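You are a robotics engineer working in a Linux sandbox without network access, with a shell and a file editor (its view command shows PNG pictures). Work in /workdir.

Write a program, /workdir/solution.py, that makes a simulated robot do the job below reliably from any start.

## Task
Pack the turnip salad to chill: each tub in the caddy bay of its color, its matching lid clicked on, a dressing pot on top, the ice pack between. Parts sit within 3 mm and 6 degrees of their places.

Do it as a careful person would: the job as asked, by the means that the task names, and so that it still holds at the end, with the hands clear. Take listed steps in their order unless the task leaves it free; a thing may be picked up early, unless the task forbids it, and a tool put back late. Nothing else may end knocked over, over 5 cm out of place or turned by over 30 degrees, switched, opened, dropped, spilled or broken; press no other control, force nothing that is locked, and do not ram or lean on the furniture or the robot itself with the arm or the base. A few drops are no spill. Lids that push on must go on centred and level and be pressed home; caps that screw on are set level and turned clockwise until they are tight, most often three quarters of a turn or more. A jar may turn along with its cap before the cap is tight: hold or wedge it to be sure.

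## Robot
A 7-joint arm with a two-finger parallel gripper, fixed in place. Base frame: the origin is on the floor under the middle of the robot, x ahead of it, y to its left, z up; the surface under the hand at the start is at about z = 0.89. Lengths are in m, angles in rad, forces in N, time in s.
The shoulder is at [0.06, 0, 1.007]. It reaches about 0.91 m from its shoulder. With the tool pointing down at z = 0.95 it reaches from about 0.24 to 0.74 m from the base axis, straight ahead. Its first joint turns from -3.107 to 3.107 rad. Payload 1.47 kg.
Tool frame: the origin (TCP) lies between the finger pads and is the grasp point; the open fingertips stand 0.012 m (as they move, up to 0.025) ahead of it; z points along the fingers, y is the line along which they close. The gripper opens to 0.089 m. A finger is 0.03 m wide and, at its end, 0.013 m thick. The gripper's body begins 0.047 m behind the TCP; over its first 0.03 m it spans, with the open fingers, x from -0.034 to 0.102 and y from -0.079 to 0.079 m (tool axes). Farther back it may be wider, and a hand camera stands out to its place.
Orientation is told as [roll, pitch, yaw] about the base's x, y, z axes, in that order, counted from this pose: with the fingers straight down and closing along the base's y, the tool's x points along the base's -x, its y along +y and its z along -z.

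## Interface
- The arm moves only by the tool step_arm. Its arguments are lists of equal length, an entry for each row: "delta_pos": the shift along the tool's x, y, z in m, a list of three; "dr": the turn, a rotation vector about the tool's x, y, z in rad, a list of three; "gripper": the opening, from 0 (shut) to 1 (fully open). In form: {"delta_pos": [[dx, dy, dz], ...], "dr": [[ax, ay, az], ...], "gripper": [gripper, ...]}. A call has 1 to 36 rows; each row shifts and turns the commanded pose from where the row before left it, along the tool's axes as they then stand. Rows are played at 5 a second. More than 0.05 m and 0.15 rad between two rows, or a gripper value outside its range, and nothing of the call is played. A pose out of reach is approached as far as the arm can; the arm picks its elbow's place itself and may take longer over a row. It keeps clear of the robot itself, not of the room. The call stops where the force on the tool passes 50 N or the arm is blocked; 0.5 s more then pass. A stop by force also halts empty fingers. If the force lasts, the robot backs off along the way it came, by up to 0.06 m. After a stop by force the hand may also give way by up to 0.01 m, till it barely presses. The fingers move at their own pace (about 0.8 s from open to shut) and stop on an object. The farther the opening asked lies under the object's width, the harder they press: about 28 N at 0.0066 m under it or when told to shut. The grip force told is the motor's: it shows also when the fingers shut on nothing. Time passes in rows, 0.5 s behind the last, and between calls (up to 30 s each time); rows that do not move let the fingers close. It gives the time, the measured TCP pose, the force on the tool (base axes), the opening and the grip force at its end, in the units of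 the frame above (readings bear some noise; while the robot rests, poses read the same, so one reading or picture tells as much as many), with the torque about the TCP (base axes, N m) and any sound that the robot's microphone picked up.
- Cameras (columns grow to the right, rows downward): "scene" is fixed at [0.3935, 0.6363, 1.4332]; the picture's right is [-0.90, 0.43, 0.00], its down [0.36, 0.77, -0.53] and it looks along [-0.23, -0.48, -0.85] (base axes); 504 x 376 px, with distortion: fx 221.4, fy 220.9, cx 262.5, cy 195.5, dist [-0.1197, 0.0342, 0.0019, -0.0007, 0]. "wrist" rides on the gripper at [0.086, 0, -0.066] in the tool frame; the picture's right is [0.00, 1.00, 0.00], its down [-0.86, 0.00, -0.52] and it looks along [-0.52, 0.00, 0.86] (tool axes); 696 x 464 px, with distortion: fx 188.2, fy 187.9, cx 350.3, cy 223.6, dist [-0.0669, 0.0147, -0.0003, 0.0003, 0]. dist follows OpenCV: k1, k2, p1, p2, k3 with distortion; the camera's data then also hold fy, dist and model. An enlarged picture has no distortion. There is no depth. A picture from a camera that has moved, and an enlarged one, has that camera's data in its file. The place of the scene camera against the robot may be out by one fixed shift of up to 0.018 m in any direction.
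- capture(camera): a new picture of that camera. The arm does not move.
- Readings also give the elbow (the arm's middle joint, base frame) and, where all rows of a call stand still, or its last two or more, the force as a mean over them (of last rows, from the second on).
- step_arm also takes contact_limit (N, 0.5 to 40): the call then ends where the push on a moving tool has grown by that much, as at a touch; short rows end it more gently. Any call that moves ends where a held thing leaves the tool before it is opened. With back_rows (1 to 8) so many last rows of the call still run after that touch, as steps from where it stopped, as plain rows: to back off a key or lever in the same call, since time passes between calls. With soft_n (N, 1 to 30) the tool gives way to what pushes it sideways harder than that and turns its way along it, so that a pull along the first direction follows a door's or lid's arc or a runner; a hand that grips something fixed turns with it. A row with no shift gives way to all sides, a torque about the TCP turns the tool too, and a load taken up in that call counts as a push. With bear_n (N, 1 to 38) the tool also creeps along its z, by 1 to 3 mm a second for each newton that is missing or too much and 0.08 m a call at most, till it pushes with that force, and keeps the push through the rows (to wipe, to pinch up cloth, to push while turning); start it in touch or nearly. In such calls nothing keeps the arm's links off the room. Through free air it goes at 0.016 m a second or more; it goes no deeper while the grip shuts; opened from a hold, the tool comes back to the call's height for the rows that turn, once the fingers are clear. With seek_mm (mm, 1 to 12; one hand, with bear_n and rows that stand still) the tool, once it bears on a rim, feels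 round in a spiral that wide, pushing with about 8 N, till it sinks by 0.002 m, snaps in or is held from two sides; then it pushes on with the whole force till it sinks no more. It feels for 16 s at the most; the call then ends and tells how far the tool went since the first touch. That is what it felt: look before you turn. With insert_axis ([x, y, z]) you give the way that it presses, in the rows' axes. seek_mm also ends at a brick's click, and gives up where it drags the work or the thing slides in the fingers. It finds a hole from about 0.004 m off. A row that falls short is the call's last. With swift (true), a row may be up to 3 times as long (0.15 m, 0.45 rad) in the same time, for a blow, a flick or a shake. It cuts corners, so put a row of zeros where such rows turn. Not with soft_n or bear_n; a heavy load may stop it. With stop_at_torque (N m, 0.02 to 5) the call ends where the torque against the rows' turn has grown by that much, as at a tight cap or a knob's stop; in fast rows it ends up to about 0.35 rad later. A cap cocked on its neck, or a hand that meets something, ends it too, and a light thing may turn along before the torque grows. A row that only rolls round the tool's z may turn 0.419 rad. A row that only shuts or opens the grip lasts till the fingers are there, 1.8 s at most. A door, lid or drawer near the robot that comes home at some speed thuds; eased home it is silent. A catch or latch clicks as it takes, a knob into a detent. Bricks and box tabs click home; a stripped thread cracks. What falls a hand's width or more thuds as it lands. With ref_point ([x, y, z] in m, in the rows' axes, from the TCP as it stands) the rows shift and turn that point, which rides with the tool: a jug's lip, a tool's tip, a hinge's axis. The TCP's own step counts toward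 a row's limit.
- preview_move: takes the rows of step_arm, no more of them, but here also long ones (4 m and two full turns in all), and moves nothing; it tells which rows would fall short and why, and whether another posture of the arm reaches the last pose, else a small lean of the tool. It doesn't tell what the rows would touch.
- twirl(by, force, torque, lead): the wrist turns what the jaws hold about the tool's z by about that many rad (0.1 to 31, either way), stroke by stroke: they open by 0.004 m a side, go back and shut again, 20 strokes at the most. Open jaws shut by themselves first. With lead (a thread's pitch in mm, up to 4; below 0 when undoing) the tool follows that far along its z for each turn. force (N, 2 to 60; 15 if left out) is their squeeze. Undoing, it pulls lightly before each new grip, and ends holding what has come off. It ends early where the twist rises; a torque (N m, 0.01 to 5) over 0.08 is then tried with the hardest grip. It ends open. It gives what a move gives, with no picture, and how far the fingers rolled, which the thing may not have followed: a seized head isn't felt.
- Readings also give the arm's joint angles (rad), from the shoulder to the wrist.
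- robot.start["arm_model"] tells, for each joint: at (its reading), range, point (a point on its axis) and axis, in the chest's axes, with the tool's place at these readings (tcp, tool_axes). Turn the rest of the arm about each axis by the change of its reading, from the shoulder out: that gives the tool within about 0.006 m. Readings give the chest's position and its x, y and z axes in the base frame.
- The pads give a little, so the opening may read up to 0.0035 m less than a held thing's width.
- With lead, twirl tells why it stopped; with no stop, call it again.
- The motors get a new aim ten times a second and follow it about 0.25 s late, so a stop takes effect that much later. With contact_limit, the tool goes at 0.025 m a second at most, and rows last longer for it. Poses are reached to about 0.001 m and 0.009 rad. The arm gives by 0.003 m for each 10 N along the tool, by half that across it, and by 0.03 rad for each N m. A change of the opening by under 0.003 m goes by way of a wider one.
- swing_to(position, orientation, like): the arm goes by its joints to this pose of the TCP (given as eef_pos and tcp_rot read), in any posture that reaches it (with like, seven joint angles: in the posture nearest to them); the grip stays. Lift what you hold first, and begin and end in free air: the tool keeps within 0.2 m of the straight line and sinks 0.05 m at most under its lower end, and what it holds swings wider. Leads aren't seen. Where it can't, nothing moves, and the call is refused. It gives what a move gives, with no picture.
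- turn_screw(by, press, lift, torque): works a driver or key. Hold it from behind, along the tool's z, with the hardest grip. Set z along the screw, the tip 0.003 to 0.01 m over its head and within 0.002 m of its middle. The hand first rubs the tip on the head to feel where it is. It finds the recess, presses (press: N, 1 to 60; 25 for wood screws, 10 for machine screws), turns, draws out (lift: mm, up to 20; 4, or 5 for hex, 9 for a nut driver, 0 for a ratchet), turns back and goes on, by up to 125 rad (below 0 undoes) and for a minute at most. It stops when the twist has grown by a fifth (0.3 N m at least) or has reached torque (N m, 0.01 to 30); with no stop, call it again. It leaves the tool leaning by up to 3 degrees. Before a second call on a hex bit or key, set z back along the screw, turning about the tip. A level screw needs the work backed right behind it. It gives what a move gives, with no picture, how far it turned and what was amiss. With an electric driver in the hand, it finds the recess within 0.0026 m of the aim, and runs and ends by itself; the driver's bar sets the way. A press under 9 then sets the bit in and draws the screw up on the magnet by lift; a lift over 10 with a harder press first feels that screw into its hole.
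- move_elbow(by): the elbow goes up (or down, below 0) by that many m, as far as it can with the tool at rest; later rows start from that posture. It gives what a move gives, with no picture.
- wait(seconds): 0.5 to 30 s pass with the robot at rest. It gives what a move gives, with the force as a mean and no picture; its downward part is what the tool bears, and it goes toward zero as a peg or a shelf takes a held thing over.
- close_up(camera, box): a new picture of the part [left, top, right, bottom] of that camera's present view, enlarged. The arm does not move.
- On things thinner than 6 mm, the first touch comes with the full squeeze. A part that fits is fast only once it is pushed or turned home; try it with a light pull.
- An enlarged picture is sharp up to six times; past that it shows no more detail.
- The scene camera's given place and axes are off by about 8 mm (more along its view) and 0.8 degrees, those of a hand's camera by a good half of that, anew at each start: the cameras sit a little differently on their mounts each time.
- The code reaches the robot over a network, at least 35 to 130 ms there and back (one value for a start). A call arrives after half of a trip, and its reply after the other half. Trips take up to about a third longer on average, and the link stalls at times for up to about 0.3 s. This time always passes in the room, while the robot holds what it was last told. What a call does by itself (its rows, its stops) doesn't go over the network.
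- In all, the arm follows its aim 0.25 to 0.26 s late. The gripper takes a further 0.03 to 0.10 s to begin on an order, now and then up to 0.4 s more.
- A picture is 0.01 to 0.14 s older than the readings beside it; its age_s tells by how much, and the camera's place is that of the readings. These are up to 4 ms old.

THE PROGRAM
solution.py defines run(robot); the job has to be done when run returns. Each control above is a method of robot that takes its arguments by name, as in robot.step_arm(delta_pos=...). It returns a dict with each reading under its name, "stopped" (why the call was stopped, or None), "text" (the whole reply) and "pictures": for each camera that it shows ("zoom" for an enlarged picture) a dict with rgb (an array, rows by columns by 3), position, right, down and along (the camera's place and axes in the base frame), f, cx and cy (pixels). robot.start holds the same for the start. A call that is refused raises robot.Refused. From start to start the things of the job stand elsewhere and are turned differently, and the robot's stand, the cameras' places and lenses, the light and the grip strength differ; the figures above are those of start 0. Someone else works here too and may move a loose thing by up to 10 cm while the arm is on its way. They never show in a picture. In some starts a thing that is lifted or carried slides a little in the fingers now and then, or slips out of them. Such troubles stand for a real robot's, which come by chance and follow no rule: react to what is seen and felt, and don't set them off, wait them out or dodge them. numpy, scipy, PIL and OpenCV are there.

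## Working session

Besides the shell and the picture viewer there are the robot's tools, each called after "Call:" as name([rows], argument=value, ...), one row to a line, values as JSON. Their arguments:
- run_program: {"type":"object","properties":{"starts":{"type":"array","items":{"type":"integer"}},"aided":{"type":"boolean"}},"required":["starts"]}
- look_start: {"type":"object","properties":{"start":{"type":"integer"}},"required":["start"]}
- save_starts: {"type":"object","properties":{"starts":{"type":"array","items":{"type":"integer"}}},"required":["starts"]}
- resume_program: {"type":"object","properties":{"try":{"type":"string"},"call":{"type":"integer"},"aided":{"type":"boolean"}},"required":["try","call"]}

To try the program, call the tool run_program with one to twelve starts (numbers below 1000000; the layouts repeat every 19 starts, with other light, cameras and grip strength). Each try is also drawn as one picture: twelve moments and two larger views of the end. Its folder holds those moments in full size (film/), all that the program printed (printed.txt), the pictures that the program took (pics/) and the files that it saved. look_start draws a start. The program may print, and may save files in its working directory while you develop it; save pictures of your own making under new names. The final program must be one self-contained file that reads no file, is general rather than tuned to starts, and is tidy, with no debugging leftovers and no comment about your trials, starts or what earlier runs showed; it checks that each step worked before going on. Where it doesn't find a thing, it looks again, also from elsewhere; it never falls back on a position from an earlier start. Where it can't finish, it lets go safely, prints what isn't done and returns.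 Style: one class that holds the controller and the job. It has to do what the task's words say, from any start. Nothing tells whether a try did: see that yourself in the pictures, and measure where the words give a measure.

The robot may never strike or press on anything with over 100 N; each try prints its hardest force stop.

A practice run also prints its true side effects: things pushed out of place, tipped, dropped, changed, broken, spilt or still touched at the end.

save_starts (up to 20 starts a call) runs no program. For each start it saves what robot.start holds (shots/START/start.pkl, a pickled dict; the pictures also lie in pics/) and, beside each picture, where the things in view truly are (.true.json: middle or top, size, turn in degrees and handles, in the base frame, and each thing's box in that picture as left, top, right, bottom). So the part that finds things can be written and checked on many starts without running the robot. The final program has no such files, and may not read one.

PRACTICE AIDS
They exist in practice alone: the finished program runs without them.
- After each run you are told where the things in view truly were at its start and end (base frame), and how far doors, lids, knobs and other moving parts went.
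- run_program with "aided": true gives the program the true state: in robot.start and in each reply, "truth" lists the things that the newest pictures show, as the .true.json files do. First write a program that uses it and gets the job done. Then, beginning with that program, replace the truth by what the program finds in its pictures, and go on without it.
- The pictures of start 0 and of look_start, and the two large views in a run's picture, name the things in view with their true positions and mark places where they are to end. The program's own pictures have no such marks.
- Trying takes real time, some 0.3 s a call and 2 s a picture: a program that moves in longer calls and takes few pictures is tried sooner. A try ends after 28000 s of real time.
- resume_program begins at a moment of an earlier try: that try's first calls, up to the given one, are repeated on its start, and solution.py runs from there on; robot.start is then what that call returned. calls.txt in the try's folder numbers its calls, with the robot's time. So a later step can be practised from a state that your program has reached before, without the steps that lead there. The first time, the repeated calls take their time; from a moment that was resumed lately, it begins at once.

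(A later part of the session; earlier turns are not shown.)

```bash
cd /workdir && sed -n 1,420p src/c_job.py
```

```text
# ---------------------------------------------------------------- controller and job

LOOSE = (0.01, 0.01, 0.01, 0.15, 0.15, 0.2)          # doubt about a part that may lie any way
LEVEL = (0.01, 0.01, 3e-4, 1e-4, 1e-4, 0.2)          # doubt about a part that stands on a known floor
PINCHED = (0.003, 0.0005, 0.003, 0.02, 0.05, 0.02)   # doubt about a part between the pads
# Per part: the least template score and the least share of fitting outline that count in a wide view.
CONVINCING = {"bay": (0.66, 0.4), "tub": (0.45, 0.5), "lid": (0.55, 0.5), "pot": (0.66, 0.5), "ice": (0.35, 0.3)}
ATTEMPTS = 5


def new_part(kind, colour, name, base=None):
    """What is known of a part; base is the part that it is to stand on."""
    return SimpleNamespace(kind=kind, colour=colour, name=name, base=base,
                           pose=None, packed=kind == "bay", clicked=False, attempts=0)


class SaladPacker:
    """Moves the arm, keeps track of the parts and packs them. A step that fails raises RuntimeError."""

    def __init__(self, robot):
        self.robot = robot
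        self.read(robot.start)
        self.opening = FULL_OPENING
        self.shoulder = np.add(robot.start["chest position"], robot.start["arm_model"]["point"][1])
        self.lens = robot.start["pictures"]["wrist"]
        self.mount = np.linalg.inv(self.tool) @ camera_pose(self.lens)
        self.counter = COUNTER
        self.caddy = None
        self.bays = {c: new_part("bay", c, f"{c} bay") for c in COLOURS}
        self.tubs = {c: new_part("tub", c, f"{c} tub", self.bays[c]) for c in COLOURS}
        self.lids = {c: new_part("lid", c, f"{c} lid", self.tubs[c]) for c in COLOURS}
        self.pots = {c: new_part("pot", "white", f"pot for the {c} lid", self.lids[c]) for c in COLOURS}
        self.ice = new_part("ice", "mint", "ice pack")
        self.loose = [*self.tubs.values(), *self.lids.values(), *self.pots.values(), self.ice]
        self.parts = [*self.bays.values(), *self.loose]
        self.held = None
        self.grip = None     # the held part's pose in the tool's frame
        self.origin = None   # the tool's pose when it took the held part

    # ------------------------------------------------------------ motion

    def read(self, reply):
        self.reply = reply
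        self.tool = pose(reply["eef_pos"], *reply["tcp_rot"][::-1]) @ DOWN

    def play(self, shifts, turns, **options):
        """Plays rows; tells whether they all ran. Raises if the held part has gone."""
        gripper = float(np.clip(self.opening / FULL_OPENING, 0, 1))
        for first in range(0, len(shifts), 36):
            rows = slice(first, first + 36)
            self.read(self.robot.step_arm(
                delta_pos=np.asarray(shifts[rows]).tolist(), dr=np.asarray(turns[rows]).tolist(),
                gripper=[gripper] * len(shifts[rows]), **options))
            if self.held and self.reply["width"] < JAWS[self.held.kind][0] - 0.008:
                self.lose()
            if self.reply["stopped"] or "out of reach" in self.reply["text"]:
                return False
        return True

    def lose(self):
        """Notes that the held part has fallen onto whatever is below it."""
        part, place = self.held, self.tool @ self.grip
        place = pose(place[:3, 3], yaw_of(place))
        part.pose = raised(place, -max(0, self.headroom(apply(place, skin(part.kind)), 0)))
        self.held = None
        raise RuntimeError(f"the {part.name} slipped out of the fingers")

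    def wrist(self, tool):
        """From the shoulder to the wrist's bend."""
        return apply(tool, np.array([0, 0, -WRIST_BACK])) - self.shoulder

    def bearing(self, tool):
        """Where the first joint stands for this pose while the elbow is above the arm."""
        return np.arctan2(*self.wrist(tool)[1::-1])

    def twist(self, tool):
        """About where the last joint stands for this pose."""
        return wrap(self.bearing(tool) - tool_angles(tool)[0] - np.pi)

    def stretch(self, tool):
        out = self.wrist(tool)
        axial = out @ tool[:3, 2]
        return np.hypot(axial, np.linalg.norm(out - axial * tool[:3, 2]) - WRIST_ASIDE)

    def reachable(self, tool):
        return 0.26 < self.stretch(tool) < STRETCH and abs(self.twist(tool)) < TWIST

    def between(self, start, end, shares):
        """Poses on the straight line, turning the way that keeps the last joint off its stop."""
        first, last = tool_angles(start), tool_angles(end)
        twist = self.twist(start)
        if start is self.tool:
            twist = self.reply["joint angles"][6] + wrap(twist - self.reply["joint angles"][6])
        about = twist - self.twist(end)
        last[0] = first[0] + about + wrap(last[0] - first[0] - about)
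        shift = end[:3, 3] - start[:3, 3]
        return [pose(start[:3, 3] + s * shift, *(first + s * (last - first))) @ DOWN for s in shares]

    def glide(self, *legs, pace=0.04, **options):
        """Moves through lists of poses, with a pause behind each list; tells whether nothing stopped it."""
        shifts, turns, start = [], [], self.tool
        for leg in legs:
            for end in leg:
                probes = self.between(start, end, np.linspace(0, 1, 9))
                turn = sum(np.linalg.norm(turn_between(a, b)) for a, b in zip(probes, probes[1:]))
                count = int(max(np.linalg.norm(end[:3, 3] - start[:3, 3]) / pace, turn / 0.14)) + 1
                poses = self.between(start, end, np.linspace(0, 1, count + 1))
                shifts += [unapply(a, b[:3, 3]) for a, b in zip(poses, poses[1:])]
                turns += [turn_between(a, b) for a, b in zip(poses, poses[1:])]
                start = end
            shifts.append(np.zeros(3))
            turns.append(np.zeros(3))
        return self.play(shifts, turns, **options)

    def shift(self, step, **options):
        """Shifts the commanded pose by a step in the base's axes, without turning."""
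        count = int(np.linalg.norm(step) / 0.02) + 1
        return self.play([np.asarray(step) @ self.tool[:3, :3] / count] * count, np.zeros((count, 3)), **options)

    def trim(self, target, tolerance):
        """Corrects what the joints' friction leaves of the way to the target."""
        for _ in range(7):
            error = target[:3, 3] - self.tool[:3, 3]
            if np.linalg.norm(error[:2]) < tolerance and abs(error[2]) < 0.0007:
                return
            self.shift(0.7 * error)

    def jaws(self, opening):
        self.opening = opening
        self.play(np.zeros((3, 3)), np.zeros((3, 3)))

    def follow(self, end):
        """Goes to a pose, over all that is known to stand in the way."""
        way = self.route(self.tool, end, self.held, self.grip)
        if way is None:
            raise RuntimeError("found no clear way in reach")
        if not self.glide(*way, pace=0.03 if self.held else 0.045):
            reason = self.reply["stopped"] or "out of reach"
            self.jaws(self.opening)
            raise RuntimeError(f"the arm stopped on its way: {reason}")

    def unwind(self):
        """Brings the elbow back above the arm, in free air, once it has drifted aside."""
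        if abs(self.reply["joint angles"][0] - self.bearing(self.tool)) < (1.6 if self.held else 0.6):
            return
        free = raised(self.tool, max(0, self.counter + (0.25 if self.held else 0.19) - self.tool[2, 3]))
        while self.stretch(free) > STRETCH - 0.02:
            free = pose(-0.01 * unit(self.wrist(free) * (1, 1, 0))) @ free
        self.follow(free)
        self.read(self.robot.swing_to(
            position=free[:3, 3].tolist(), orientation=tool_angles(free)[::-1].tolist(),
            like=[float(self.bearing(free)), 0, 0, 1.7, 0, 1.4, float(self.twist(free))]))

    def travel(self, end):
        self.unwind()
        self.follow(end)

    # ------------------------------------------------------------ planning

    def headroom(self, points, margin, ignore=()):
        """How far the points may sink till they come within margin of the counter or a known part."""
        room = points[:, 2].min() - self.counter - margin
        low, high = points[:, :2].min(axis=0) - 0.11, points[:, :2].max(axis=0) + 0.11
        for part in self.parts:
            if part.pose is None or part is self.held or any(part is other for other in ignore):
                continue
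            if np.any(part.pose[:2, 3] < low) or np.any(part.pose[:2, 3] > high):
                continue
            local = unapply(part.pose, points)
            for prism in SOLIDS[part.kind]:
                over = outside(prism, local[:, 0], local[:, 1]) < margin
                if over.any():
                    room = min(room, local[over, 2].min() - prism.high - margin)
        return room

    def hover(self, tool):
        """The pose straight above this one in which the fingers are clear of everything."""
        return raised(tool, max(0.02, -self.headroom(apply(tool, hand_skin(0.0)), 0.013)))

    def route(self, start, end, part=None, grip=None):
        """Legs up, across and down to end, as low as is clear and as high as the arm reaches; or None."""
        body = hand_skin(round(self.opening, 3))
        if part:
            body = np.vstack([hand_skin(JAWS[part.kind][0]), apply(grip, skin(part.kind))])
        count = int(apart(start, end) / 0.02 + abs(self.twist(start) - self.twist(end)) / 0.2) + 2
        poses = self.between(start, end, np.linspace(0, 1, count))
        floors, ceilings = [], []
        for tool in poses:
            points = apply(tool, body)
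            room = min(self.headroom(points, 0.012, [part]), points[:, 2].min() - self.counter - 0.025)
            lifts = (h for h in np.arange(0.16, -0.16, -0.005) if self.stretch(raised(tool, h)) < STRETCH + 0.006)
            floors.append(tool[2, 3] - room)
            ceilings.append(tool[2, 3] + next(lifts, -INF))
        if np.any(np.greater(floors, ceilings)):
            return None
        cruise = max(floors)
        if not part and apart(start, end) > 0.12:
            cruise = max(cruise, self.counter + 0.15)
        heights = np.minimum(np.maximum(cruise, [tool[2, 3] for tool in poses]), ceilings)
        across = [raised(tool, height - tool[2, 3]) for tool, height in zip(poses, heights)]
        bends = np.flatnonzero(np.abs(np.diff(heights, 2)) > 0.001) + 1
        up = [[across[0]]] if abs(heights[0] - start[2, 3]) > 0.002 else []
        down = [[end]] if abs(heights[-1] - end[2, 3]) > 0.002 else []
        return up + [[across[i] for i in (*bends, -1)]] + down

    def viewpoint(self, point, height, like=None):
        """A tool pose that has the camera above the point, turned as little as can be from like."""
        yaw, pitch, roll = tool_angles(self.tool if like is None else like)
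        inward = np.append(unit(self.shoulder[:2] - point[:2]), 0)
        pitches = [pitch] if self.held else [pitch, 0, 0.15, 0.3, 0.45, 0.6]
        body = hand_skin(round(self.reply["width"], 3))
        if self.held:
            body = np.vstack([body, apply(self.grip, skin(self.held.kind))])
        options = itertools.product(np.arange(-12, 12) * np.pi / 12, pitches, np.arange(0, 0.25, 0.02))
        for turn, lean, back in sorted(options, key=lambda o: abs(o[0]) + 2 * abs(o[1] - pitch) + 40 * o[2]):
            tool = pose(yaw=yaw + turn, pitch=lean, roll=roll if self.held else 0) @ DOWN
            tool[:3, 3] = point + (0, 0, height) + back * inward - apply(tool, self.mount[:3, 3])
            if self.reachable(tool):
                tool = raised(tool, max(0, -self.headroom(apply(tool, body), 0.013)))
                if self.reachable(tool):
                    return tool
        raise RuntimeError("found no place to look from")

    def tops(self):
        """For each bay, the uppermost of the bay, its tub and its lid that is in place."""
        return [next(p for p in (self.lids[c], self.tubs[c], self.bays[c]) if p.packed) for c in COLOURS]

    def seat(self, part):
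        """The pose that a part has when it is packed."""
        if part.base:
            return raised(part.base.pose, RISE[part.kind])
        middle = middle_of([top.pose for top in self.tops()])
        return raised(middle, self.counter + BAY_FLOOR - middle[2, 3])

    def plan(self, part):
        """The grasp (in the part's frame) that suits both the part's place and its seat best."""
        _, wide, free = JAWS[part.kind]
        seat, entry = self.seat(part), ENTRY[part.kind]
        turns = np.arange(0, 2 * np.pi, np.pi / 6 if part.kind == "pot" else np.pi)
        options = []
        for cost, grasp in grasps(part.kind):
            pick = part.pose @ grasp
            if not self.reachable(raised(pick, 0.025)):
                continue
            for turn in turns:
                drop = seat @ pose(yaw=turn) @ grasp
                if self.reachable(raised(drop, entry + 0.02)):
                    twists = self.twist(self.tool), self.twist(pick), self.twist(drop)
                    options.append((cost + 0.1 * (np.abs(np.diff(twists)).sum() + abs(twists[1])), grasp, pick, drop))
        options.sort(key=lambda option: option[0])
        for margin in (0.005, 0.002, 0.0):
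            for _, grasp, pick, drop in options:
                if (self.headroom(apply(pick, hand_skin(wide)), margin, [part, part.base]) > 0
                        and self.headroom(apply(drop, hand_skin(free)), min(margin, 0.002), [part, part.base]) > 0
                        and self.reachable(self.hover(pick))
                        and self.route(pick, raised(drop, entry + 0.015), part, np.linalg.inv(grasp))):
                    return grasp
        raise RuntimeError(f"found no free grasp on the {part.name}")

    # ------------------------------------------------------------ seeing

    def picture(self, points):
        """An enlarged picture from the hand camera that shows these points."""
        camera = self.tool @ self.mount
        whole = make_view(self.lens, camera)
        size = np.array(whole.rgb.shape[1::-1])
        pixels = np.clip(project(whole, points), 0, size - 1)
        low, high = pixels.min(axis=0), pixels.max(axis=0)
        half = size / 2 * np.clip(((high - low) / size).max(), 0.22, 1)
        middle = np.clip((low + high) / 2, half, size - half)
        box = [int(v) for v in (*(middle - half), *(middle + half))]
        view = make_view(self.robot.close_up(camera="wrist", box=box)["pictures"]["zoom"], camera)
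        view.tool = self.tool
        view.hand = [(self.tool @ pose(centre), prism) for centre, prism in hand_boxes(self.reply["width"])[:-1]]
        return view

    def picture_of(self, kind, place, margin=0.025):
        points = skin(kind)
        return self.picture(apply(place, points + margin * np.sign(points) * (1, 1, 0)))

    def screen(self, view, part):
        """Notes in the view what may stand between the camera and this part."""
        view.blockers = list(view.hand)
        for other in self.parts:
            place = self.tool @ self.grip if other is self.held else other.pose
            if other is part or place is None:
                continue
            if other.kind == "bay" and (part.kind == "bay" or part.pose is None or apart(place, part.pose) < 0.02):
                continue
            view.blockers += [(place, prism) for prism in SOLIDS[other.kind]]
        return view

    def floors(self, part, place):
        """The heights at which the part can stand at this place, each with a bonus for how likely it is."""
        if part.packed:
            return [(self.counter + BAY_FLOOR if part.kind == "bay" else self.seat(part)[2, 3], 0.1)]
        if part.base:
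            stands = [raised(other.pose, RISE[part.kind]) for other in self.parts
                      if other.kind == part.base.kind and other.pose is not None and other is not self.held]
        else:
            stands = [self.seat(part)]
        return ([(stand[2, 3], 0.1) for stand in stands if apart(stand, place) < 0.012]
                or [(self.counter + TRAY_FLOOR, 0.1), (self.counter, 0.0)])

    def measure(self, view, part, guess):
        """Fits the part near the guess: level on a floor, unless the picture shows otherwise."""
        self.screen(view, part)
        free = fit(view, part.kind, part.colour, guess, LOOSE)
        options = [(free.score - 0.3 * ramp(free.score, 0.3, 0.9), free)]
        rough = free.pose if free.score > 0.5 else guess
        for floor, bonus in self.floors(part, rough):
            if abs(floor - rough[2, 3]) < 0.015:
                level = fit(view, part.kind, part.colour, standing(view, part.kind, rough, floor), LEVEL, 0.005)
                level.pose = standing(view, part.kind, level.pose, floor)
                options.append((level.score + bonus, level))
        return max(options, key=lambda option: option[0])[1]

    def update(self, view, part):
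        """Measures the part where it was last seen; tells whether it is there."""
        result = self.measure(view, part, part.pose)
        if result.score < 0.55 or result.spread > 0.001:
            return False
        part.pose = result.pose
        return True

    def discover(self, view, part, centre, rise=0.0):
        """The part's pose if a wide view shows it round centre, about so far above its usual floor; or None."""
        least_rough, least_fit = CONVINCING[part.kind]
        taken = [p.pose for p in self.loose if part.kind == "pot" and p is not part and p.pose is not None]
        floor = rise + (self.floors(part, None)[0][0] if part.packed else self.counter + TRAY_FLOOR)
        found = []
        for rough, guess in spot(view, part.kind, part.colour, centre, 0.27, floor):
            if rough > least_rough and all(apart(guess, other) > 0.025 for other in taken):
                result = self.measure(view, part, guess)
                if result.score > least_fit and result.spread < 0.005:
                    found.append((result.score + rough, result.pose))
        return max(found, key=lambda find: find[0])[1] if found else None

    def overlook(self, centre):
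        """A wide view of the counter round centre."""
        point = np.append(centre, self.counter)
        like = None if self.held else pose(yaw=self.facing(point), pitch=0.45) @ DOWN
        self.travel(self.viewpoint(point, 0.31, like))
        return self.picture(point + 0.21 * loop(1, 1, 1, 0, 0.2)[0])

    def facing(self, point):
        """The yaw that has the camera on the hand's far side, and square to the caddy once that is known."""
        out = point - self.shoulder
        yaw = np.arctan2(out[1], out[0]) + np.pi
        return yaw if self.caddy is None else yaw + wrap(yaw_of(self.caddy) + np.pi / 2 - yaw, np.pi)

    def lookouts(self, near):
        """Places on the counter to search: near, round it, beyond the caddy's ends, then in arcs."""
        yield near
        if self.caddy is not None:
            for along in (-0.3, 0.3):
                yield apply(self.caddy, np.array([along, 0, 0]))[:2]
        for angle in np.arange(3) * 2 * np.pi / 3:
            yield near + 0.09 * np.array([np.cos(angle), np.sin(angle)])
        out = (near if self.caddy is None else self.caddy[:2, 3]) - self.shoulder[:2]
        for distance in (0.62, 0.45):
            for turn in (0.75, -0.6, 0.35, -0.25, 1.15, -1.0):
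                angle = np.clip(np.arctan2(out[1], out[0]) + turn, -1.2, 1.9)
                yield self.shoulder[:2] + distance * np.array([np.cos(angle), np.sin(angle)])

    def look_at(self, part, like=None):
        """Measures the part from straight above; tells whether it is where it was last seen."""
        top = apply(part.pose, np.array([0, 0, OUTLINES[part.kind][0].z]))
        self.travel(self.viewpoint(top, 0.16, like))
        return self.update(self.picture_of(part.kind, part.pose), part)

    def locate(self, part, like=None):
        """Measures the part from straight above, and searches for it if it is not where it was."""
        if part.pose is not None and self.look_at(part, like):
            return
        if part.packed:
            if self.find_caddy(self.caddy[:2, 3], 2) and self.look_at(part, like):
                return
            if part.kind == "bay" or part.clicked:
                raise RuntimeError(f"the {part.name} can't be made out")
            part.packed = False
        last = part.pose
        for centre in self.lookouts((self.caddy if last is None else last)[:2, 3]):
            view = self.overlook(centre)
            for rise in (0, 0.025, 0.05):
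                part.pose = self.discover(view, part, centre, rise)
                if part.pose is not None:
                    break
            if part.pose is not None and self.look_at(part, like):
                return
            part.pose = last
        raise RuntimeError(f"the {part.name} is nowhere to be seen")

    # ------------------------------------------------------------ getting to know the counter

    def caddy_hint(self):
        """About where the scene camera shows the bays; below the hand if it shows none."""
        scene = self.robot.start["pictures"]["scene"]
        view, here = make_view(scene, camera_pose(scene)), self.tool[:2, 3]
        spots = [spot(view, "bay", colour, here, 0.6, self.counter + BAY_FLOOR) for colour in COLOURS]
        hints = [found[0][1][:2, 3] for found in spots if found and found[0][0] > 0.5]
        return np.median(hints, axis=0) if hints else here

    def find_caddy(self, near, views=None):
        """Seeks the caddy by what shows in its bays, and has all that is packed follow it; tells whether it did."""
        tops = self.tops()
        for centre in itertools.islice(self.lookouts(near), views):
            for _ in range(2):
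                view = self.overlook(centre)
                seen = [place for place in (self.discover(view, top, centre) for top in tops) if place is not None]
                if len(seen) in (0, 4):
                    break
                centre = np.median([place[:2, 3] for place in seen], axis=0)
            if len(seen) < 4 or not all(0.07 < apart(place, middle_of(seen)) < 0.09 for place in seen):
                continue
            if self.caddy is None:
                for top, place in zip(tops, seen):
                    top.pose = place
```

```bash
cd /workdir && sed -n 421,900p src/c_job.py
```

```text
            else:
                change = planar_change([top.pose for top in tops], seen)
                for part in self.parts:
                    if part.packed:
                        part.pose = change @ part.pose
            self.caddy = middle_of([bay.pose for bay in self.bays.values()])
            return True
        return False

    def sight_bays(self):
        """Views the bays from several sides; gives the edges that were met, in the camera's frame."""
        middle, sights = self.caddy[:3, 3], []
        for turn, pitch in ((0, 0.5), (1.6, 0.0), (0, -0.1), (-1.6, 0.0), (-1.6, 0.5)):
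            like = pose(yaw=self.facing(middle) + turn, pitch=pitch) @ DOWN
            ahead = like[:3, 0] * (0.04 if pitch <= 0 else 0)
            self.travel(self.viewpoint(middle + ahead, 0.21, like))
            view = self.picture(np.vstack([apply(bay.pose, skin("bay")) for bay in self.bays.values()]))
            for index, bay in enumerate(self.bays.values()):
                doubt = (0.01, 0.01, 0.005, 0.02, 0.02, 0.1)
                result = fit(self.screen(view, bay), "bay", bay.colour, bay.pose, doubt, 0.012)
                edges = find_edges(view, "bay", bay.colour, result.pose, 0.001)
                if result.score > 0.45 and edges:
                    sights.append(SimpleNamespace(
                        index=index, tool=view.tool, points=edges.points[edges.found],
                        met=unapply(view.camera, edges.met[edges.found]),
                        across=edges.across[edges.found] @ view.camera[:3, :3]))
        return sights

    def calibrate(self):
        """Solves the camera's mount, the counter's height and the bays' places together."""
        bays, sights = list(self.bays.values()), self.sight_bays()
        if len(sights) < 12:
            raise RuntimeError("the bays did not show well enough to calibrate the camera")

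        def places(x):
            """x holds the mount's error (6), the counter's (1), and x, y, yaw and edge bias for each bay."""
            return [pose((*bay.pose[:2, 3] + row[:2], self.counter + BAY_FLOOR + x[6]), yaw_of(bay.pose) + row[2])
                    for bay, row in zip(bays, x[7:].reshape(4, 4))]

        def errors(x):
            mount, poses = nudged(self.mount, x[:6]), places(x)
            rows = [np.sum((unapply(s.tool @ mount, apply(poses[s.index], s.points)) - s.met) * s.across, axis=1)
                    + x[10 + 4 * s.index] for s in sights]
            return np.append(np.concatenate(rows) / 0.0003, x[:7] / (0.005, 0.005, 0.005, 0.01, 0.01, 0.01, 0.0003))

        solution = least_squares(errors, np.zeros(23), loss="soft_l1", x_scale=0.001)
        if np.percentile(np.abs(solution.fun), 85) > 2:
            raise RuntimeError("the views of the bays do not agree")
        for bay, place in zip(bays, places(solution.x)):
            bay.pose = place
        self.mount = nudged(self.mount, solution.x[:6])
        self.counter += solution.x[6]
        self.caddy = middle_of([bay.pose for bay in bays])

    def survey(self):
        """Looks over the counter till every loose part has been seen."""
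        for centre in self.lookouts(self.caddy[:2, 3]):
            view = self.overlook(centre)
            for part in self.loose:
                if part.pose is None:
                    part.pose = self.discover(view, part, centre)
            if all(part.pose is not None for part in self.loose):
                return

    def prepare(self):
        """Finds everything. The ice pack is the tallest thing in the way, so it gets a close look."""
        if not self.find_caddy(self.caddy_hint() if self.caddy is None else self.caddy[:2, 3]):
            raise RuntimeError("the caddy is nowhere to be seen")
        self.calibrate()
        self.survey()
        self.attempt(self.locate, self.ice)

    # ------------------------------------------------------------ picking and placing

    def pick(self, part):
        width, wide, _ = JAWS[part.kind]
        grasp = self.plan(part)
        target = part.pose @ grasp
        self.travel(self.hover(target))
        check = fit(self.screen(self.picture_of(part.kind, part.pose), part), part.kind, part.colour, part.pose, LEVEL)
        if check.score < 0.5 or apart(check.pose, part.pose) > 0.003:
            raise RuntimeError(f"the {part.name} has moved")
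        if not self.glide([raised(target, 0.003)], contact_limit=4):
            self.shift((0, 0, 0.03))
            raise RuntimeError(f"the fingers met something on their way round the {part.name}")
        self.trim(target, 0.0008)
        self.jaws(0)
        if abs(self.reply["width"] - width) > 0.004:
            self.jaws(wide)
            self.shift((0, 0, 0.03))
            raise RuntimeError(f"the fingers did not close on the {part.name}")
        self.held, self.origin, self.grip = part, self.tool, np.linalg.inv(self.tool) @ part.pose
        self.grip[1, 3] = 0

    def check_grip(self):
        """Measures how the held part lies in the fingers now."""
        part = self.held
        view = self.screen(self.picture_of(part.kind, self.tool @ self.grip, 0.015), part)
        best = SimpleNamespace(score=0.0)
        for slide, sink, turn in itertools.product((0, -0.006, 0.006), (0, 0.005, 0.01), (0, -0.15, 0.15)):
            guess = nudged(self.tool, (slide, 0, sink, 0, turn, 0)) @ self.grip
            result = fit(view, part.kind, part.colour, guess, PINCHED, 0.004, self.tool)
            if result.score > best.score + 0.03:
                best = result
            if best.score > 0.9:
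                break
        if best.score < 0.5:
            raise RuntimeError(f"the {part.name} can't be made out in the fingers")
        self.grip = np.linalg.inv(self.tool) @ best.pose

    def drop_pose(self, part):
        """The tool pose that puts the held part on its seat with the least turning."""
        seat, grasp, turns = self.seat(part), np.linalg.inv(self.grip), (0, np.pi)
        if part.kind == "pot":
            turns = yaw_of(self.tool @ self.grip) - yaw_of(seat) + np.arange(12) * np.pi / 6
        drops = [seat @ pose(yaw=turn) @ grasp for turn in turns]
        drops.sort(key=lambda drop: abs(self.twist(drop) - self.twist(self.tool)))
        for margin in (0.002, 0.0):
            for drop in drops:
                if (self.reachable(raised(drop, ENTRY[part.kind] + 0.015))
                        and self.headroom(apply(drop, hand_skin(JAWS[part.kind][2])), margin, [part.base]) > 0):
                    return drop
        raise RuntimeError(f"found no free way to set the {part.name} down")

    def place(self, part):
        above = ENTRY[part.kind] + 0.015
        for _ in range(3):
            if part.base:
                self.locate(part.base, self.drop_pose(part))
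                if not part.base.packed:
                    raise RuntimeError(f"the {part.base.name} has left its place")
            self.travel(raised(self.drop_pose(part), above))
            self.check_grip()
            drop = self.drop_pose(part)
            if self.lower(part, drop):
                return self.let_go()
            self.shift((0, 0, max(0.01, drop[2, 3] + above - self.tool[2, 3])))
        raise RuntimeError(f"the {part.name} does not go into its place")

    def lower(self, part, drop):
        """Lowers the held part onto its seat; tells whether it got there."""
        entry = raised(drop, ENTRY[part.kind] + 0.002)
        if not self.glide([entry], contact_limit=3):
            return False
        self.trim(entry, 0.0005)
        if part.kind == "tub":
            near = raised(drop, 0.004)
            if not self.shift(near[:3, 3] - self.tool[:3, 3], contact_limit=3):
                return False
            self.trim(near, 0.0005)
        self.shift((0, 0, drop[2, 3] - 0.006 - self.tool[2, 3]), contact_limit=3)
        if self.tool[2, 3] - drop[2, 3] > (0.007 if part is self.ice else 0.004):
            return False
        return part.kind != "lid" or self.press(part)

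    def press(self, lid):
        """Presses the held lid down till it is heard to click; tells whether it did."""
        for _ in range(10):
            if "snap" in self.reply["text"] or self.reply["wrist_force"][2] > 30:
                break
            self.shift((0, 0, -0.002))
        lid.clicked = "snap" in self.reply["text"]
        self.shift((0, 0, max(0.0, self.reply["wrist_force"][2] - 1) * 0.0003))
        lid.clicked |= "snap" in self.reply["text"]
        return lid.clicked

    def let_go(self):
        part, self.held = self.held, None
        part.pose = self.tool @ self.grip
        self.jaws(JAWS[part.kind][2])
        self.shift(raised(self.hover(self.tool), 0.005)[:3, 3] - self.tool[:3, 3])

    def put_back(self):
        """Sets the held part down where it was taken from, or right here if the arm can't get there."""
        with suppress(RuntimeError, self.robot.Refused):
            self.travel(raised(self.origin, 0.015))
        with suppress(RuntimeError):
            if self.held:
                self.shift((0, 0, self.counter - (self.tool @ self.grip)[2, 3]), contact_limit=3)
                self.let_go()

    # ------------------------------------------------------------ the job

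    def seated(self, part):
        """Whether the part was last seen in its place. A lid must have clicked, and then can't be far off."""
        seat, slack = self.seat(part), 2 if part.clicked else 1
        turned = 0 if part.kind == "pot" else abs(wrap(yaw_of(part.pose) - yaw_of(seat), np.pi))
        return ((part.kind != "lid" or part.clicked) and apart(part.pose, seat) < 0.0025 * slack
                and abs(part.pose[2, 3] - seat[2, 3]) < 0.003 * slack and max(turned, tilt_of(part.pose)) < 0.08)

    def pack(self, part):
        part.attempts += 1
        self.opening = JAWS[part.kind][1]
        if part is self.ice:
            for top in self.tops():
                self.locate(top)
        like = None
        if part.pose is not None:
            with suppress(RuntimeError):
                like = part.pose @ self.plan(part)
        self.locate(part, like)
        if not self.seated(part) and not part.clicked:
            self.pick(part)
            self.place(part)
            self.locate(part)
        part.packed = self.seated(part)
        if not part.packed:
            raise RuntimeError(f"the {part.name} does not sit in its place")
        print(f"packed the {part.name}")

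    def inspect(self):
        """Looks once more at the packed parts that lie loose on top."""
        for part in (*self.pots.values(), self.ice):
            if part.packed:
                self.locate(part)
                part.packed = self.seated(part)

    def next_part(self):
        """The first part in the job's order that is still to pack and whose base is in place."""
        return next((part for part in self.loose if not part.packed and part.attempts < ATTEMPTS
                     and (part.base is None or part.base.packed)), None)

    def attempt(self, step, *arguments):
        """Runs a step and leaves the hand empty; tells whether the step worked."""
        try:
            step(*arguments)
        except (RuntimeError, self.robot.Refused) as trouble:
            print(trouble)
            if self.held:
                self.put_back()
            return False
        return True

    def withdraw(self):
        if self.caddy is not None:
            self.travel(self.viewpoint(self.caddy[:3, 3], 0.31))

    def run(self):
        if any(self.attempt(self.prepare) for _ in range(3)):
            while self.next_part():
                self.attempt(self.pack, self.next_part())
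                if not self.next_part():
                    self.attempt(self.inspect)
        self.attempt(self.withdraw)
        left = [part.name for part in self.loose if not part.packed]
        print("not packed: " + ", ".join(left) if left else "everything is packed")


def run(robot):
    SaladPacker(robot).run()
```

```bash
cd /workdir && cat off.py && cat t10.py t11.py t12.py t13.py && ls runs | tail -30
```

```text
import sys,pickle,cv2,numpy as np,glob
import importlib.util
exec(open('src/a_model.py').read()+open('src/b_hand.py').read()+open('src/c_job.py').read())
np.set_printoptions(suppress=True,precision=4,linewidth=200)
def rundir(run):
    return (glob.glob(f'runs/{run}') or sorted(glob.glob(f'runs/{run}*')))[0]
def V(run,n):
    f=run if n is None else f'{rundir(run)}/p{int(n):03d}.pkl'
    d=pickle.load(open(f,'rb')); d['rgb']=cv2.imdecode(d['rgb'],1).astype(np.float32)
    v=SimpleNamespace(**d)
    v.hand=[(v.tool@pose(c),p) for c,p in hand_boxes(v.reply['width'])[:-1]]; v.blockers=list(v.hand)
    return v
def canvas(v,s=2):
    return cv2.resize(v.rgb[...,::-1].astype(np.uint8),None,fx=s,fy=s,interpolation=cv2.INTER_CUBIC)
def dots(im,v,pts,col,s=2,r=1):
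    for p in project(v,pts): 
        q=((p+.5)*s-.5)*16
        if np.all(np.abs(q)<1e6): cv2.circle(im,(int(q[0]),int(q[1])),16*r,col,-1,cv2.LINE_AA,4)
def overlay(v,kind,colour,P,im=None,s=2,reach=0.002):
    im=canvas(v,s) if im is None else im
    e=find_edges(v,kind,colour,P,reach)
    if e is not None:
        dots(im,v,apply(P,e.points),(255,255,255),s); dots(im,v,e.met[e.found],(255,0,255),s)
    return im
def save(ims,cols=2,f='v/a.png'):
    from cat import grid
    cv2.imwrite(f,grid(ims,cols))
NAMES={'tub':'%s salad tub','lid':'%s tub lid'}
def true_poses(v,kind,colour):
    h={'tub':0.026,'lid':0.0103,'pot':0.019,'ice':0.043,'bay':0}[kind]
    if kind=='pot': return [pose(np.array(t['centre'])-(0,0,h)) for t in v.pots_t]
    t=v.T.get({'tub':colour+' salad tub','lid':colour+' tub lid','ice':'ice pack','bay':'stoneware caddy'}[kind])
    if t is None: return []
    P=pose(np.array(t['centre'])-(0,0,h),np.radians(t['yaw']))
    if kind=='bay':
        a,b=dict(zip(COLOURS,[(-1,1),(1,1),(-1,-1),(1,-1)]))[colour]; P=P@pose((a*.0545,b*.058,-.006))
    return [P]
class Off(SaladPacker):
    def __init__(self,v,known=True):
        self.counter=v.counter; self.tool=v.tool; self.mount=v.mount; self.grip=v.grip; self.reply=v.reply
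        self.bays = {c: new_part("bay", c, f"{c} bay") for c in COLOURS}
        self.tubs = {c: new_part("tub", c, f"{c} tub", self.bays[c]) for c in COLOURS}
        self.lids = {c: new_part("lid", c, f"{c} lid", self.tubs[c]) for c in COLOURS}
        self.pots = {c: new_part("pot", "white", f"pot for the {c} lid", self.lids[c]) for c in COLOURS}
        self.ice = new_part("ice", "mint", "ice pack")
        self.loose = [*self.tubs.values(), *self.lids.values(), *self.pots.values(), self.ice]
        self.parts = [*self.bays.values(), *self.loose]; self.by={p.name:p for p in self.parts}
        self.held=self.by.get(v.held); self.shoulder=np.array([.06,0,1.007]); self.opening=v.reply['width']
        if known:
            for p in self.parts: p.pose=v.parts[p.name][2]; p.packed=v.parts[p.name][3]
        self.caddy=true_poses(v,'bay','red') and middle_of([true_poses(v,'bay',c)[0] for c in COLOURS])
        if isinstance(self.caddy,list): self.caddy=np.eye(4)
from off import *
ims=[]
for a in sys.argv[1:]:
    run,n=a.split(':')
    v=V(run,int(n)); o=Off(v); p=o.held; o.screen(v,p)
    T=v.tool@v.grip
    e=find_edges(v,p.kind,p.colour,T,0.004); m=misfit(e,T)*1000
    print(a,[(int(k),round(float(e.found[e.sides==k].mean()),2),round(float(np.median(m[e.sides==k])),2)) for k in np.unique(e.sides)])
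    s=2; im=canvas(v,s); dots(im,v,e.met[e.found]+OUTLINES[p.kind][0].bead*e.across[e.found],(255,0,255),s); ims.append(im[100:,520:880])
save(ims,5)
from off import *
from multiprocessing import Pool
import time
def work(f):
    v=V(f,None)
    if 'check_grip' not in v.why or not v.T: return []
    o=Off(v); p=o.held; o.picture_of=lambda *a: v; rng=np.random.default_rng(v.n); out=[]
    T=min(true_poses(v,p.kind,p.colour),key=lambda P:apart(P,v.tool)); h={'tub':0.026,'lid':0.0103,'pot':0.019,'ice':0.043}[p.kind]
    tc=apply(T,np.array([0,0,h])); base=None
    for k in range(3):
        d=np.zeros(6) if k==0 else np.array([rng.uniform(-.008,.008),0,rng.uniform(-.009,0),0,rng.uniform(-.2,.2),0])
        o.grip=nudged(np.eye(4),d)@(v.grip if base is None else base); t=time.time()
        try: o.check_grip()
        except RuntimeError: out.append((f[5:-4],p.kind,k,99,99,0,d.round(3))); continue
        if k==0: base=o.grip
        e=(apply(v.tool@o.grip,np.array([0,0,h]))-tc)*1000
        out.append((f[5:-4],p.kind,k,round(np.hypot(*e[:2]),1),round(e[2],1),round(np.degrees(tilt_of(v.tool@o.grip)),1),round(time.time()-t,1),d[[0,2,4]].round(3)))
    return out
if __name__=='__main__':
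    fs=[f for a in sys.argv[1:] for f in sorted(glob.glob(f'runs/{a}*/p*.pkl'))]
    R=sum(Pool(2).map(work,fs),[])
    for k in JAWS:
        for z in (0,1):
            a=np.abs(np.array([r[3:7] for r in R if r[1]==k and (r[2]>0)==z and r[3]<99]))
            print(k,z,len(a),'median',np.median(a,0),'max',a.max(0))
    for r in R:
        if r[3]>1.3 or abs(r[4])>1.6 or r[5]>1.6: print(*r)
from off import *
ims=[]
for a in sys.argv[2:]:
    run,n,name=a.split(':'); name=name.replace('_',' ')
    v=V(run,int(n)); o=Off(v,False); p=o.by[name]; T=min(true_poses(v,p.kind,p.colour),key=lambda P:apart(P,v.camera))
    o.screen(v,p); r=fit(v,p.kind,p.colour,T,LEVEL,0.004); e=find_edges(v,p.kind,p.colour,r.pose,0.0012)
    print(a,round(r.score,2),np.bincount(e.sides),[round(e.found[e.sides==k].mean(),2) for k in np.unique(e.sides)],[round(np.median(np.abs(misfit(e,r.pose))[e.sides==k])*1000,2) for k in np.unique(e.sides)],round(e.pixel*1000,2))
    s=3; im=canvas(v,s); dots(im,v,apply(r.pose,e.points)+0,(0,0,0),s); dots(im,v,e.met[e.found],(255,0,255),s)
    c=project(v,apply(T,np.array([0,0,.03]))).astype(int)*s; h=int(sys.argv[1])
    im=cv2.copyMakeBorder(im,h,h,h,h,cv2.BORDER_CONSTANT)[c[1]:c[1]+2*h,c[0]:c[0]+2*h]; ims.append(im)
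save(ims,3)
from off import *
import re
H={'tub':0.026,'lid':0.0103,'pot':0.019,'ice':0.043}
rows=[]
for d in sorted(glob.glob('runs/01[45]*')):
    last=None
    for l in open(d+'/log.txt'):
        if l.startswith('STEP'): last=None
        m=re.match(r'  p(\d+) grip',l)
        if m and last is None:
            last=1; v=V(d[5:],int(m[1])); k,c=v.parts[v.held][:2]; G=v.tool@v.grip
            T=min(true_poses(v,k,c),key=lambda P:apart(P,v.tool)); t=(min(v.pots_t,key=lambda x:np.linalg.norm(x['centre']-v.tool[:3,3])) if k=='pot' else v.T[{'tub':c+' salad tub','lid':c+' tub lid','ice':'ice pack'}[k]])
            e=(np.array(t['centre'])-apply(G,np.array([0,0,H[k]])))@v.tool[:3,:3]*1000
            rows.append((d[5:],int(m[1]),k,e.round(1),t.get('tilt'),round(np.degrees(tilt_of(G)),1)))
for r in rows:
    if np.abs(r[3]).max()>1.6 or abs(r[4]-r[5])>1.3: print(*r)
pickle.dump(rows,open('v/t13.pkl','wb'))
print([ (r[0],r[1],r[3].tolist()) for r in rows if r[2]=='ice' and np.abs(r[3]).max()<=1.6])
003_start0
004_start0
005_start0
006_start0
007_start0
008_start0
009_start0
010_start0
011_start0
012_start0
013_start1
013_start10
013_start12
013_start7
014_start1
014_start10
014_start7
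014_start8
015_start11
015_start13
015_start14
015_start15
015_start16
015_start17
015_start2
015_start3
015_start4
015_start5
015_start6
015_start9
```

```bash
cd /workdir && for s in 2 4 16 5; do echo == $s; grep -n -i -E "ice|lower" runs/015_start$s/log.txt | tail -32; done
```

```text
== 2
125:  lower False off [-0.2  0.4 11. ] F [0.6, -0.5, -2.3] [0.05, 0.01, 0.02]
126:  p87 grip ice pack d [ 1.   0.3 -0.6] [-0.1  0.4  0.1] pitch 0.07 err [ 3.1 -1.6 -4.3] yaw -0.5 truetilt 4
127:  lower False off [ 0.3  0.3 11.5] F [0.6, 0.1, -1.7] [0.07, 0.01, -0.04]
128:TROUBLE call 410 t 546.7: the ice pack does not go into its place
129:STEP pack ice pack False call 414 t 554.9 cpu 90 elb 1.17 j1 1.41
134:  p92 update ice pack True sc 0.99 sp 0.28 z 0.8941 tilt 0.0 err [0.4 0.7 0.1] yaw 0.4 truetilt 0
135:  p94 grip ice pack d [-6.6  0.7  4.1] [-0.2 -3.3  0.2] pitch -0.0 err [ 2.9 -2.2 -3.8] yaw -0.3 truetilt 1
136:  lower False off [-1.  -0.1 12.4] F [-0.5, 0.5, -2.7] [-0.03, -0.01, 0.01]
137:  p95 grip ice pack d [-0.1  0.3  0.2] [-0.1 -0.1  0. ] pitch 0.05 err [ 2.7 -1.6 -4.5] yaw 0.2 truetilt 3
138:  lower False off [ 0.6 -0.9  9.5] F [1.6, -0.5, -2.4] [-0.07, -0.1, -0.01]
139:  p96 grip ice pack d [ 0.1 -0.1 -0.1] [ 0.   0.1 -0. ] pitch 0.06 err [ 1.8 -1.5 -5. ] yaw 0.3 truetilt 3
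140:  lower False off [ 0.9  0.1 10.9] F [0.3, 0.2, -2.9] [0.02, -0.01, 0.05]
141:TROUBLE call 448 t 598.1: the ice pack does not go into its place
142:STEP pack ice pack False call 452 t 606.4 cpu 99 elb 1.17 j1 1.41
147:  p101 update ice pack True sc 0.98 sp 0.28 z 0.8941 tilt 0.0 err [1.  0.7 0.1] yaw -0.2 truetilt 0
148:  p103 grip ice pack d [-5.5  0.2  3.2] [-0.1 -2.5  0.2] pitch -0.0 err [ 2.4 -1.6 -3.7] yaw -0.5 truetilt 0
149:  lower False off [ 0.1  0.8 13. ] F [0.0, 0.3, -3.1] [-0.01, 0.0, 0.0]
150:  p104 grip ice pack d [-1.5  0.3  1.1] [-0.1 -1.   0. ] pitch 0.04 err [ 3.  -2.  -4.7] yaw -0.1 truetilt 2
151:  lower False off [-1.4  0.3 11.9] F [-1.2, 0.6, -3.1] [-0.02, 0.01, -0.01]
152:  p105 grip ice pack d [ 0.4  0.1 -0.2] [0.  0.2 0.1] pitch 0.06 err [ 2.8 -2.4 -4.1] yaw -0.1 truetilt 4
153:  lower False off [ 1.2 -1.   9.3] F [1.6, -0.7, -1.9] [0.01, 0.01, 0.03]
154:TROUBLE call 493 t 656.5: the ice pack does not go into its place
155:STEP pack ice pack False call 497 t 664.8 cpu 109 elb 1.17 j1 1.41
160:  p110 update ice pack True sc 0.98 sp 0.28 z 0.8941 tilt 0.0 err [0.8 0.8 0.1] yaw -0.2 truetilt 0
161:  p112 grip ice pack d [-6.1  0.2  3.4] [-0.1 -2.8  0.2] pitch 0.0 err [ 2.  -1.5 -3. ] yaw -0.4 truetilt 0
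162:  lower False off [ 1.2 -0.6 10.3] F [0.6, -1.4, -2.2] [-0.06, 0.0, 0.04]
163:  p113 grip ice pack d [-1.1  0.1  1. ] [-0.  -0.7  0.1] pitch 0.05 err [ 2.6 -2.  -5. ] yaw 0.0 truetilt 3
164:  lower False off [-0.2  0.1 11.8] F [1.6, 0.3, -1.8] [0.01, -0.04, -0.02]
165:  p114 grip ice pack d [ 0.1 -0.  -0. ] [ 0. -0.  0.] pitch 0.06 err [ 2.1 -1.9 -4.4] yaw -0.1 truetilt 4
166:  lower False off [ 0.3 -0.4 10.3] F [0.4, -1.2, -2.0] [0.03, 0.02, 0.02]
167:TROUBLE call 536 t 713.8: the ice pack does not go into its place
168:STEP pack ice pack False call 540 t 722.1 cpu 119 elb 1.17 j1 1.41
== 4
123:  lower False off [-0.3 -1.   9.6] F [1.2, -0.4, -1.8] [-0.09, -0.08, -0.01]
124:  p87 grip ice pack d [ 0.3 -0.1 -0.2] [0.  0.1 0. ] pitch 0.06 err [ 1.6 -1.3 -3.1] yaw 0.0 truetilt 3
125:  lower False off [-0.1 -0.8  9.9] F [0.1, 0.2, -1.8] [-0.04, -0.01, -0.02]
126:TROUBLE call 428 t 599.7: the ice pack does not go into its place
127:STEP pack ice pack False call 432 t 608.6 cpu 91 elb 1.15 j1 1.29
132:  p92 update ice pack True sc 1.00 sp 0.26 z 0.8946 tilt 0.0 err [-0.5 -0.5  0.6] yaw -0.3 truetilt 0
133:  p94 grip ice pack d [-5.2  0.9  4.1] [-0.3 -3.5  0.3] pitch 0.0 err [ 2.5 -1.8 -3.8] yaw -0.3 truetilt 1
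134:  lower False off [ 0.2 -1.   9.4] F [-0.1, 0.0, -2.1] [-0.02, 0.0, 0.0]
135:  p95 grip ice pack d [ 0.5  0.1 -0.5] [-0.   0.2 -0.1] pitch 0.06 err [ 1.7 -1.4 -3.1] yaw 0.0 truetilt 3
136:  lower False off [ 0.6 -0.8  9.4] F [0.1, 0.5, -1.6] [-0.07, -0.03, 0.01]
137:  p96 grip ice pack d [-0.4 -0.1  0.3] [ 0.  -0.1 -0. ] pitch 0.06 err [ 1.8 -1.6 -4. ] yaw 0.1 truetilt 3
138:  lower False off [-0.1  0.  10.9] F [0.3, 0.5, -2.5] [0.0, -0.03, 0.02]
139:TROUBLE call 481 t 670.3: the ice pack does not go into its place
140:STEP pack ice pack False call 485 t 679.0 cpu 102 elb 1.15 j1 1.29
145:  p101 update ice pack True sc 1.00 sp 0.26 z 0.8946 tilt 0.0 err [ 0.6 -0.4  0.6] yaw 0.3 truetilt 0
146:  p103 grip ice pack d [-5.2  0.5  3.8] [-0.1 -3.2  0.4] pitch 0.01 err [ 2.6 -1.7 -3.1] yaw -0.5 truetilt 1
147:  lower False off [ 0.3 -0.5 10. ] F [0.5, -0.5, -3.2] [-0.01, 0.02, 0.0]
148:  p104 grip ice pack d [0.  0.1 0. ] [ 0.  -0.2 -0. ] pitch 0.06 err [ 1.8 -0.6 -3.7] yaw 0.1 truetilt 3
149:  lower False off [ 1.2 -0.1  9.3] F [-1.6, -2.5, -2.5] [-0.11, 0.12, -0.17]
150:  p105 grip ice pack d [ 0.  -0.  -0.1] [ 0. -0.  0.] pitch 0.06 err [ 2.2 -0.6 -3.9] yaw -0.0 truetilt 4
151:  lower False off [ 0.9 -0.4  9.4] F [-0.1, -0.6, -2.2] [0.0, -0.03, -0.01]
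152:TROUBLE call 528 t 734.8: the ice pack does not go into its place
153:STEP pack ice pack False call 532 t 743.6 cpu 112 elb 1.15 j1 1.29
158:  p110 update ice pack True sc 1.00 sp 0.25 z 0.8946 tilt 0.0 err [-0.4 -0.4  0.6] yaw -0.1 truetilt 0
159:  p112 grip ice pack d [-5.2  0.8  4.1] [-0.2 -3.6  0.2] pitch 0.0 err [ 2.7 -1.6 -3.6] yaw -0.5 truetilt 0
160:  lower False off [-0.1 -0.3  9.7] F [0.6, -0.7, -2.3] [-0.04, -0.05, 0.02]
161:  p113 grip ice pack d [ 0.5  0.  -0.3] [0.  0.3 0.1] pitch 0.07 err [ 2.3 -1.2 -3.6] yaw -0.3 truetilt 4
162:  lower False off [ 0.6 -0.4  8.9] F [1.5, -1.9, -1.8] [-0.1, -0.05, 0.02]
163:  p114 grip ice pack d [-0.2 -0.1  0.1] [ 0.  -0.1 -0. ] pitch 0.06 err [ 1.6 -0.9 -4.1] yaw -0.7 truetilt 3
164:  lower False off [-0.1  0.  10.2] F [1.6, -0.7, -1.8] [0.04, 0.02, -0.04]
165:TROUBLE call 568 t 792.3: the ice pack does not go into its place
166:STEP pack ice pack False call 572 t 800.8 cpu 121 elb 1.15 j1 1.29
== 16
30:  lower True off [-1.2  0.6  0.1] F [0.2, -0.3, -1.8] [0.01, 0.0, -0.01]
36:  lower True off [ 0.2  0.3 -0.8] F [-0.5, -0.2, 0.4] [-0.18, -0.05, -0.06]
42:  lower True off [ 0.  -0.  -0.4] F [-0.8, 0.3, 0.1] [-0.01, -0.04, 0.02]
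49:  lower True off [-0.5 -0.1 -0.4] F [0.9, 0.1, 0.6] [-0.01, 0.01, -0.02]
56:  lower True off [ 0.2 -0.1 -1.2] F [0.3, 0.4, 8.5] [0.01, -0.08, 0.0]
64:  lower True off [-0.6  0.2 -1. ] F [2.2, 1.7, 8.2] [-0.01, 0.05, 0.0]
71:  lower True off [ 1.1  0.4 -0.3] F [-1.6, 0.1, 8.6] [-0.08, 0.21, 0.03]
78:  lower True off [ 0.  -0.1 -0.4] F [-1.4, -0.2, 12.1] [-0.06, 0.02, 0.0]
84:  lower True off [-0.  -0.9  0.4] F [-0.1, 0.3, -0.3] [-0.01, 0.02, -0.01]
90:  lower True off [0.3 0.2 0.4] F [0.0, -0.4, 1.0] [0.02, 0.04, 0.02]
96:  lower True off [ 0.  -0.   0.3] F [0.6, 0.0, 0.0] [-0.03, -0.01, -0.01]
102:  lower True off [-0.8  0.8 -0.2] F [-0.5, -0.5, 0.7] [-0.02, -0.02, 0.0]
109:  p74 update ice pack True sc 0.98 sp 0.29 z 0.8937 tilt 0.0 err [ 0.9  0.2 -0.3] yaw -0.0 truetilt 0
110:  p76 grip ice pack d [-11.7  -1.4   8.4] [ 0.5 -7.5  1.2] pitch 0.0 err [ 3.6 -4.4 -9.3] yaw -1.7 truetilt 0
111:  lower True off [-0.1 -0.9  1.3] F [-0.3, -0.7, -2.5] [-0.01, -0.01, -0.04]
112:  p77 update ice pack False sc 0.81 sp 2.25 z 0.8843 tilt 8.0 err [  7.4  -9.2 -26.1] yaw -0.2 truetilt 8
113:  p78 discover ice pack [0.472 0.327 0.899] err [ -1.2   1.5 -11.1] yaw -0.7 truetilt 8
114:  p79 update ice pack True sc 0.62 sp 0.27 z 0.8989 tilt 0.0 err [  3.1  -2.5 -11.1] yaw -0.9 truetilt 8
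115:STEP pack ice pack True call 377 t 518.8 cpu 73 elb 1.14 j1 2.03
120:  p84 update ice pack True sc 0.99 sp 0.95 z 0.9098 tilt 9.0 err [-0.3  0.3 -0.7] yaw -0.2 truetilt 8
126:  p89 update ice pack True sc 0.71 sp 0.30 z 0.8989 tilt 0.0 err [ -2.7   3.  -11.1] yaw -0.6 truetilt 8
128:TROUBLE call 401 t 546.1: the ice pack has moved
129:STEP pack ice pack False call 401 t 546.1 cpu 77 elb 1.14 j1 2.03
134:  p95 update ice pack True sc 0.79 sp 0.28 z 0.8937 tilt 0.0 err [ -4.1   5.4 -16.3] yaw -0.8 truetilt 8
135:TROUBLE call 413 t 563.1: the ice pack has moved
136:STEP pack ice pack False call 413 t 563.1 cpu 79 elb 1.14 j1 2.03
141:  p101 update ice pack True sc 0.62 sp 0.28 z 0.8937 tilt 0.0 err [ -3.8   4.9 -16.3] yaw 0.5 truetilt 8
142:TROUBLE call 425 t 577.3: the ice pack has moved
143:STEP pack ice pack False call 425 t 577.3 cpu 82 elb 1.14 j1 2.03
148:  p107 update ice pack True sc 0.64 sp 0.27 z 0.8937 tilt 0.0 err [ -4.2   5.9 -16.3] yaw 0.4 truetilt 8
149:TROUBLE call 437 t 591.1: the ice pack has moved
150:STEP pack ice pack False call 437 t 591.1 cpu 84 elb 1.14 j1 2.03
== 5
23:  p11 update ice pack False sc 0.31 sp 14.09 z 0.8221 tilt 8.5 err [ -8.6   6.7 -72.4] yaw 0.2 truetilt 0
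25:  p13 discover ice pack [0.53  0.261 0.894] err [ 0.7 -0.6 -0.2] yaw -0.0 truetilt 0
27:  p14 update ice pack True sc 0.70 sp 0.24 z 0.8938 tilt 0.0 err [ 0.2 -0.3 -0.2] yaw 0.0 truetilt 0
28:STEP locate ice pack True call 36 t 63.2 cpu 12 elb 1.27 j1 1.45
34:  lower True off [-0.1  0.5 -0.4] F [-0.4, -1.3, 0.9] [-0.07, -0.03, 0.01]
40:  lower True off [ 0.   0.6 -0.7] F [0.6, -0.6, -0.5] [-0.07, -0.1, -0.01]
46:  lower True off [-0.  -0.1 -0.6] F [0.5, -0.6, -0.2] [0.01, -0.02, -0.03]
52:  lower True off [ 0.   0.4 -0.9] F [1.1, 0.1, -0.3] [-0.07, -0.02, -0.01]
59:  lower True off [-0.1  0.4 -0.2] F [-2.2, -1.6, 9.0] [-0.09, 0.06, 0.01]
66:  lower True off [ 0.4  0.3 -0.9] F [-1.2, -1.1, 9.3] [-0.09, 0.28, 0.02]
73:  lower True off [ 0.3  1.  -1.3] F [0.4, 0.1, 7.0] [-0.07, 0.16, -0.06]
80:  lower True off [1.  0.4 0. ] F [-3.2, -1.8, 10.9] [-0.17, 0.2, 0.02]
86:  lower True off [0.5 0.4 0.6] F [0.0, -0.5, 0.6] [0.0, 0.03, 0.02]
92:  lower True off [-0.3  0.2  0.7] F [0.3, -0.5, -0.2] [-0.01, 0.03, -0.01]
98:  lower True off [-0.3  0.   0.7] F [-0.9, 0.0, 0.0] [-0.01, 0.0, 0.02]
104:  lower True off [-0.3  0.3  0. ] F [-0.4, 0.3, -0.5] [-0.02, -0.03, -0.04]
111:  p79 update ice pack True sc 0.99 sp 0.30 z 0.8938 tilt 0.0 err [ 1.1 -0.4 -0.2] yaw -0.2 truetilt 0
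112:  p81 grip ice pack d [-6.7  1.3  4.6] [-0.3 -3.6  0.6] pitch -0.01 err [ 3.7 -1.4 -5.2] yaw -0.8 truetilt 0
113:  lower False off [ 0.5 -0.3 10.6] F [0.3, -1.4, -1.0] [0.02, -0.01, 0.01]
114:  p82 grip ice pack d [-0.1 -0.   0.1] [ 0.  -0.1  0.1] pitch 0.06 err [ 2.8 -1.  -5.6] yaw -0.8 truetilt 4
115:  lower False off [-0.3  0.3 11.1] F [0.0, -0.6, -1.9] [0.04, 0.06, 0.02]
116:  p83 grip ice pack d [ 0.5 -0.1 -0.3] [ 0.1  0.3 -0.1] pitch 0.06 err [ 2.9 -1.4 -4.7] yaw -0.7 truetilt 4
117:  lower False off [ 1.7 -1.1  8.7] F [0.6, -1.3, -1.5] [-0.06, -0.05, 0.01]
118:TROUBLE call 381 t 516.3: the ice pack does not go into its place
119:STEP pack ice pack False call 385 t 525.0 cpu 84 elb 1.17 j1 1.45
124:  p88 update ice pack True sc 0.97 sp 0.30 z 0.8938 tilt 0.0 err [ 1.1  0.4 -0.2] yaw -0.1 truetilt 0
125:  p90 grip ice pack d [-4.   3.7 10. ] [-1.4 -1.   0. ] pitch -0.0 err [  3.9   0.4 -10.3] yaw -0.3 truetilt 0
126:  lower True off [1.1 0.1 5.1] F [1.0, 0.5, -2.6] [0.03, -0.1, 0.03]
127:  p91 update ice pack True sc 0.63 sp 0.43 z 0.8990 tilt 0.0 err [-0.5  0.7  0. ] yaw -0.2 truetilt 0
128:STEP pack ice pack True call 414 t 560.7 cpu 90 elb 1.17 j1 1.45
133:  p96 update ice pack False sc 0.53 sp 3.65 z 0.8737 tilt 1.8 err [  2.5  -1.5 -25.4] yaw -0.0 truetilt 0
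138:  p98 update ice pack True sc 0.70 sp 0.20 z 0.8990 tilt 0.0 err [0.1 0.3 0. ] yaw -0.2 truetilt 0
```

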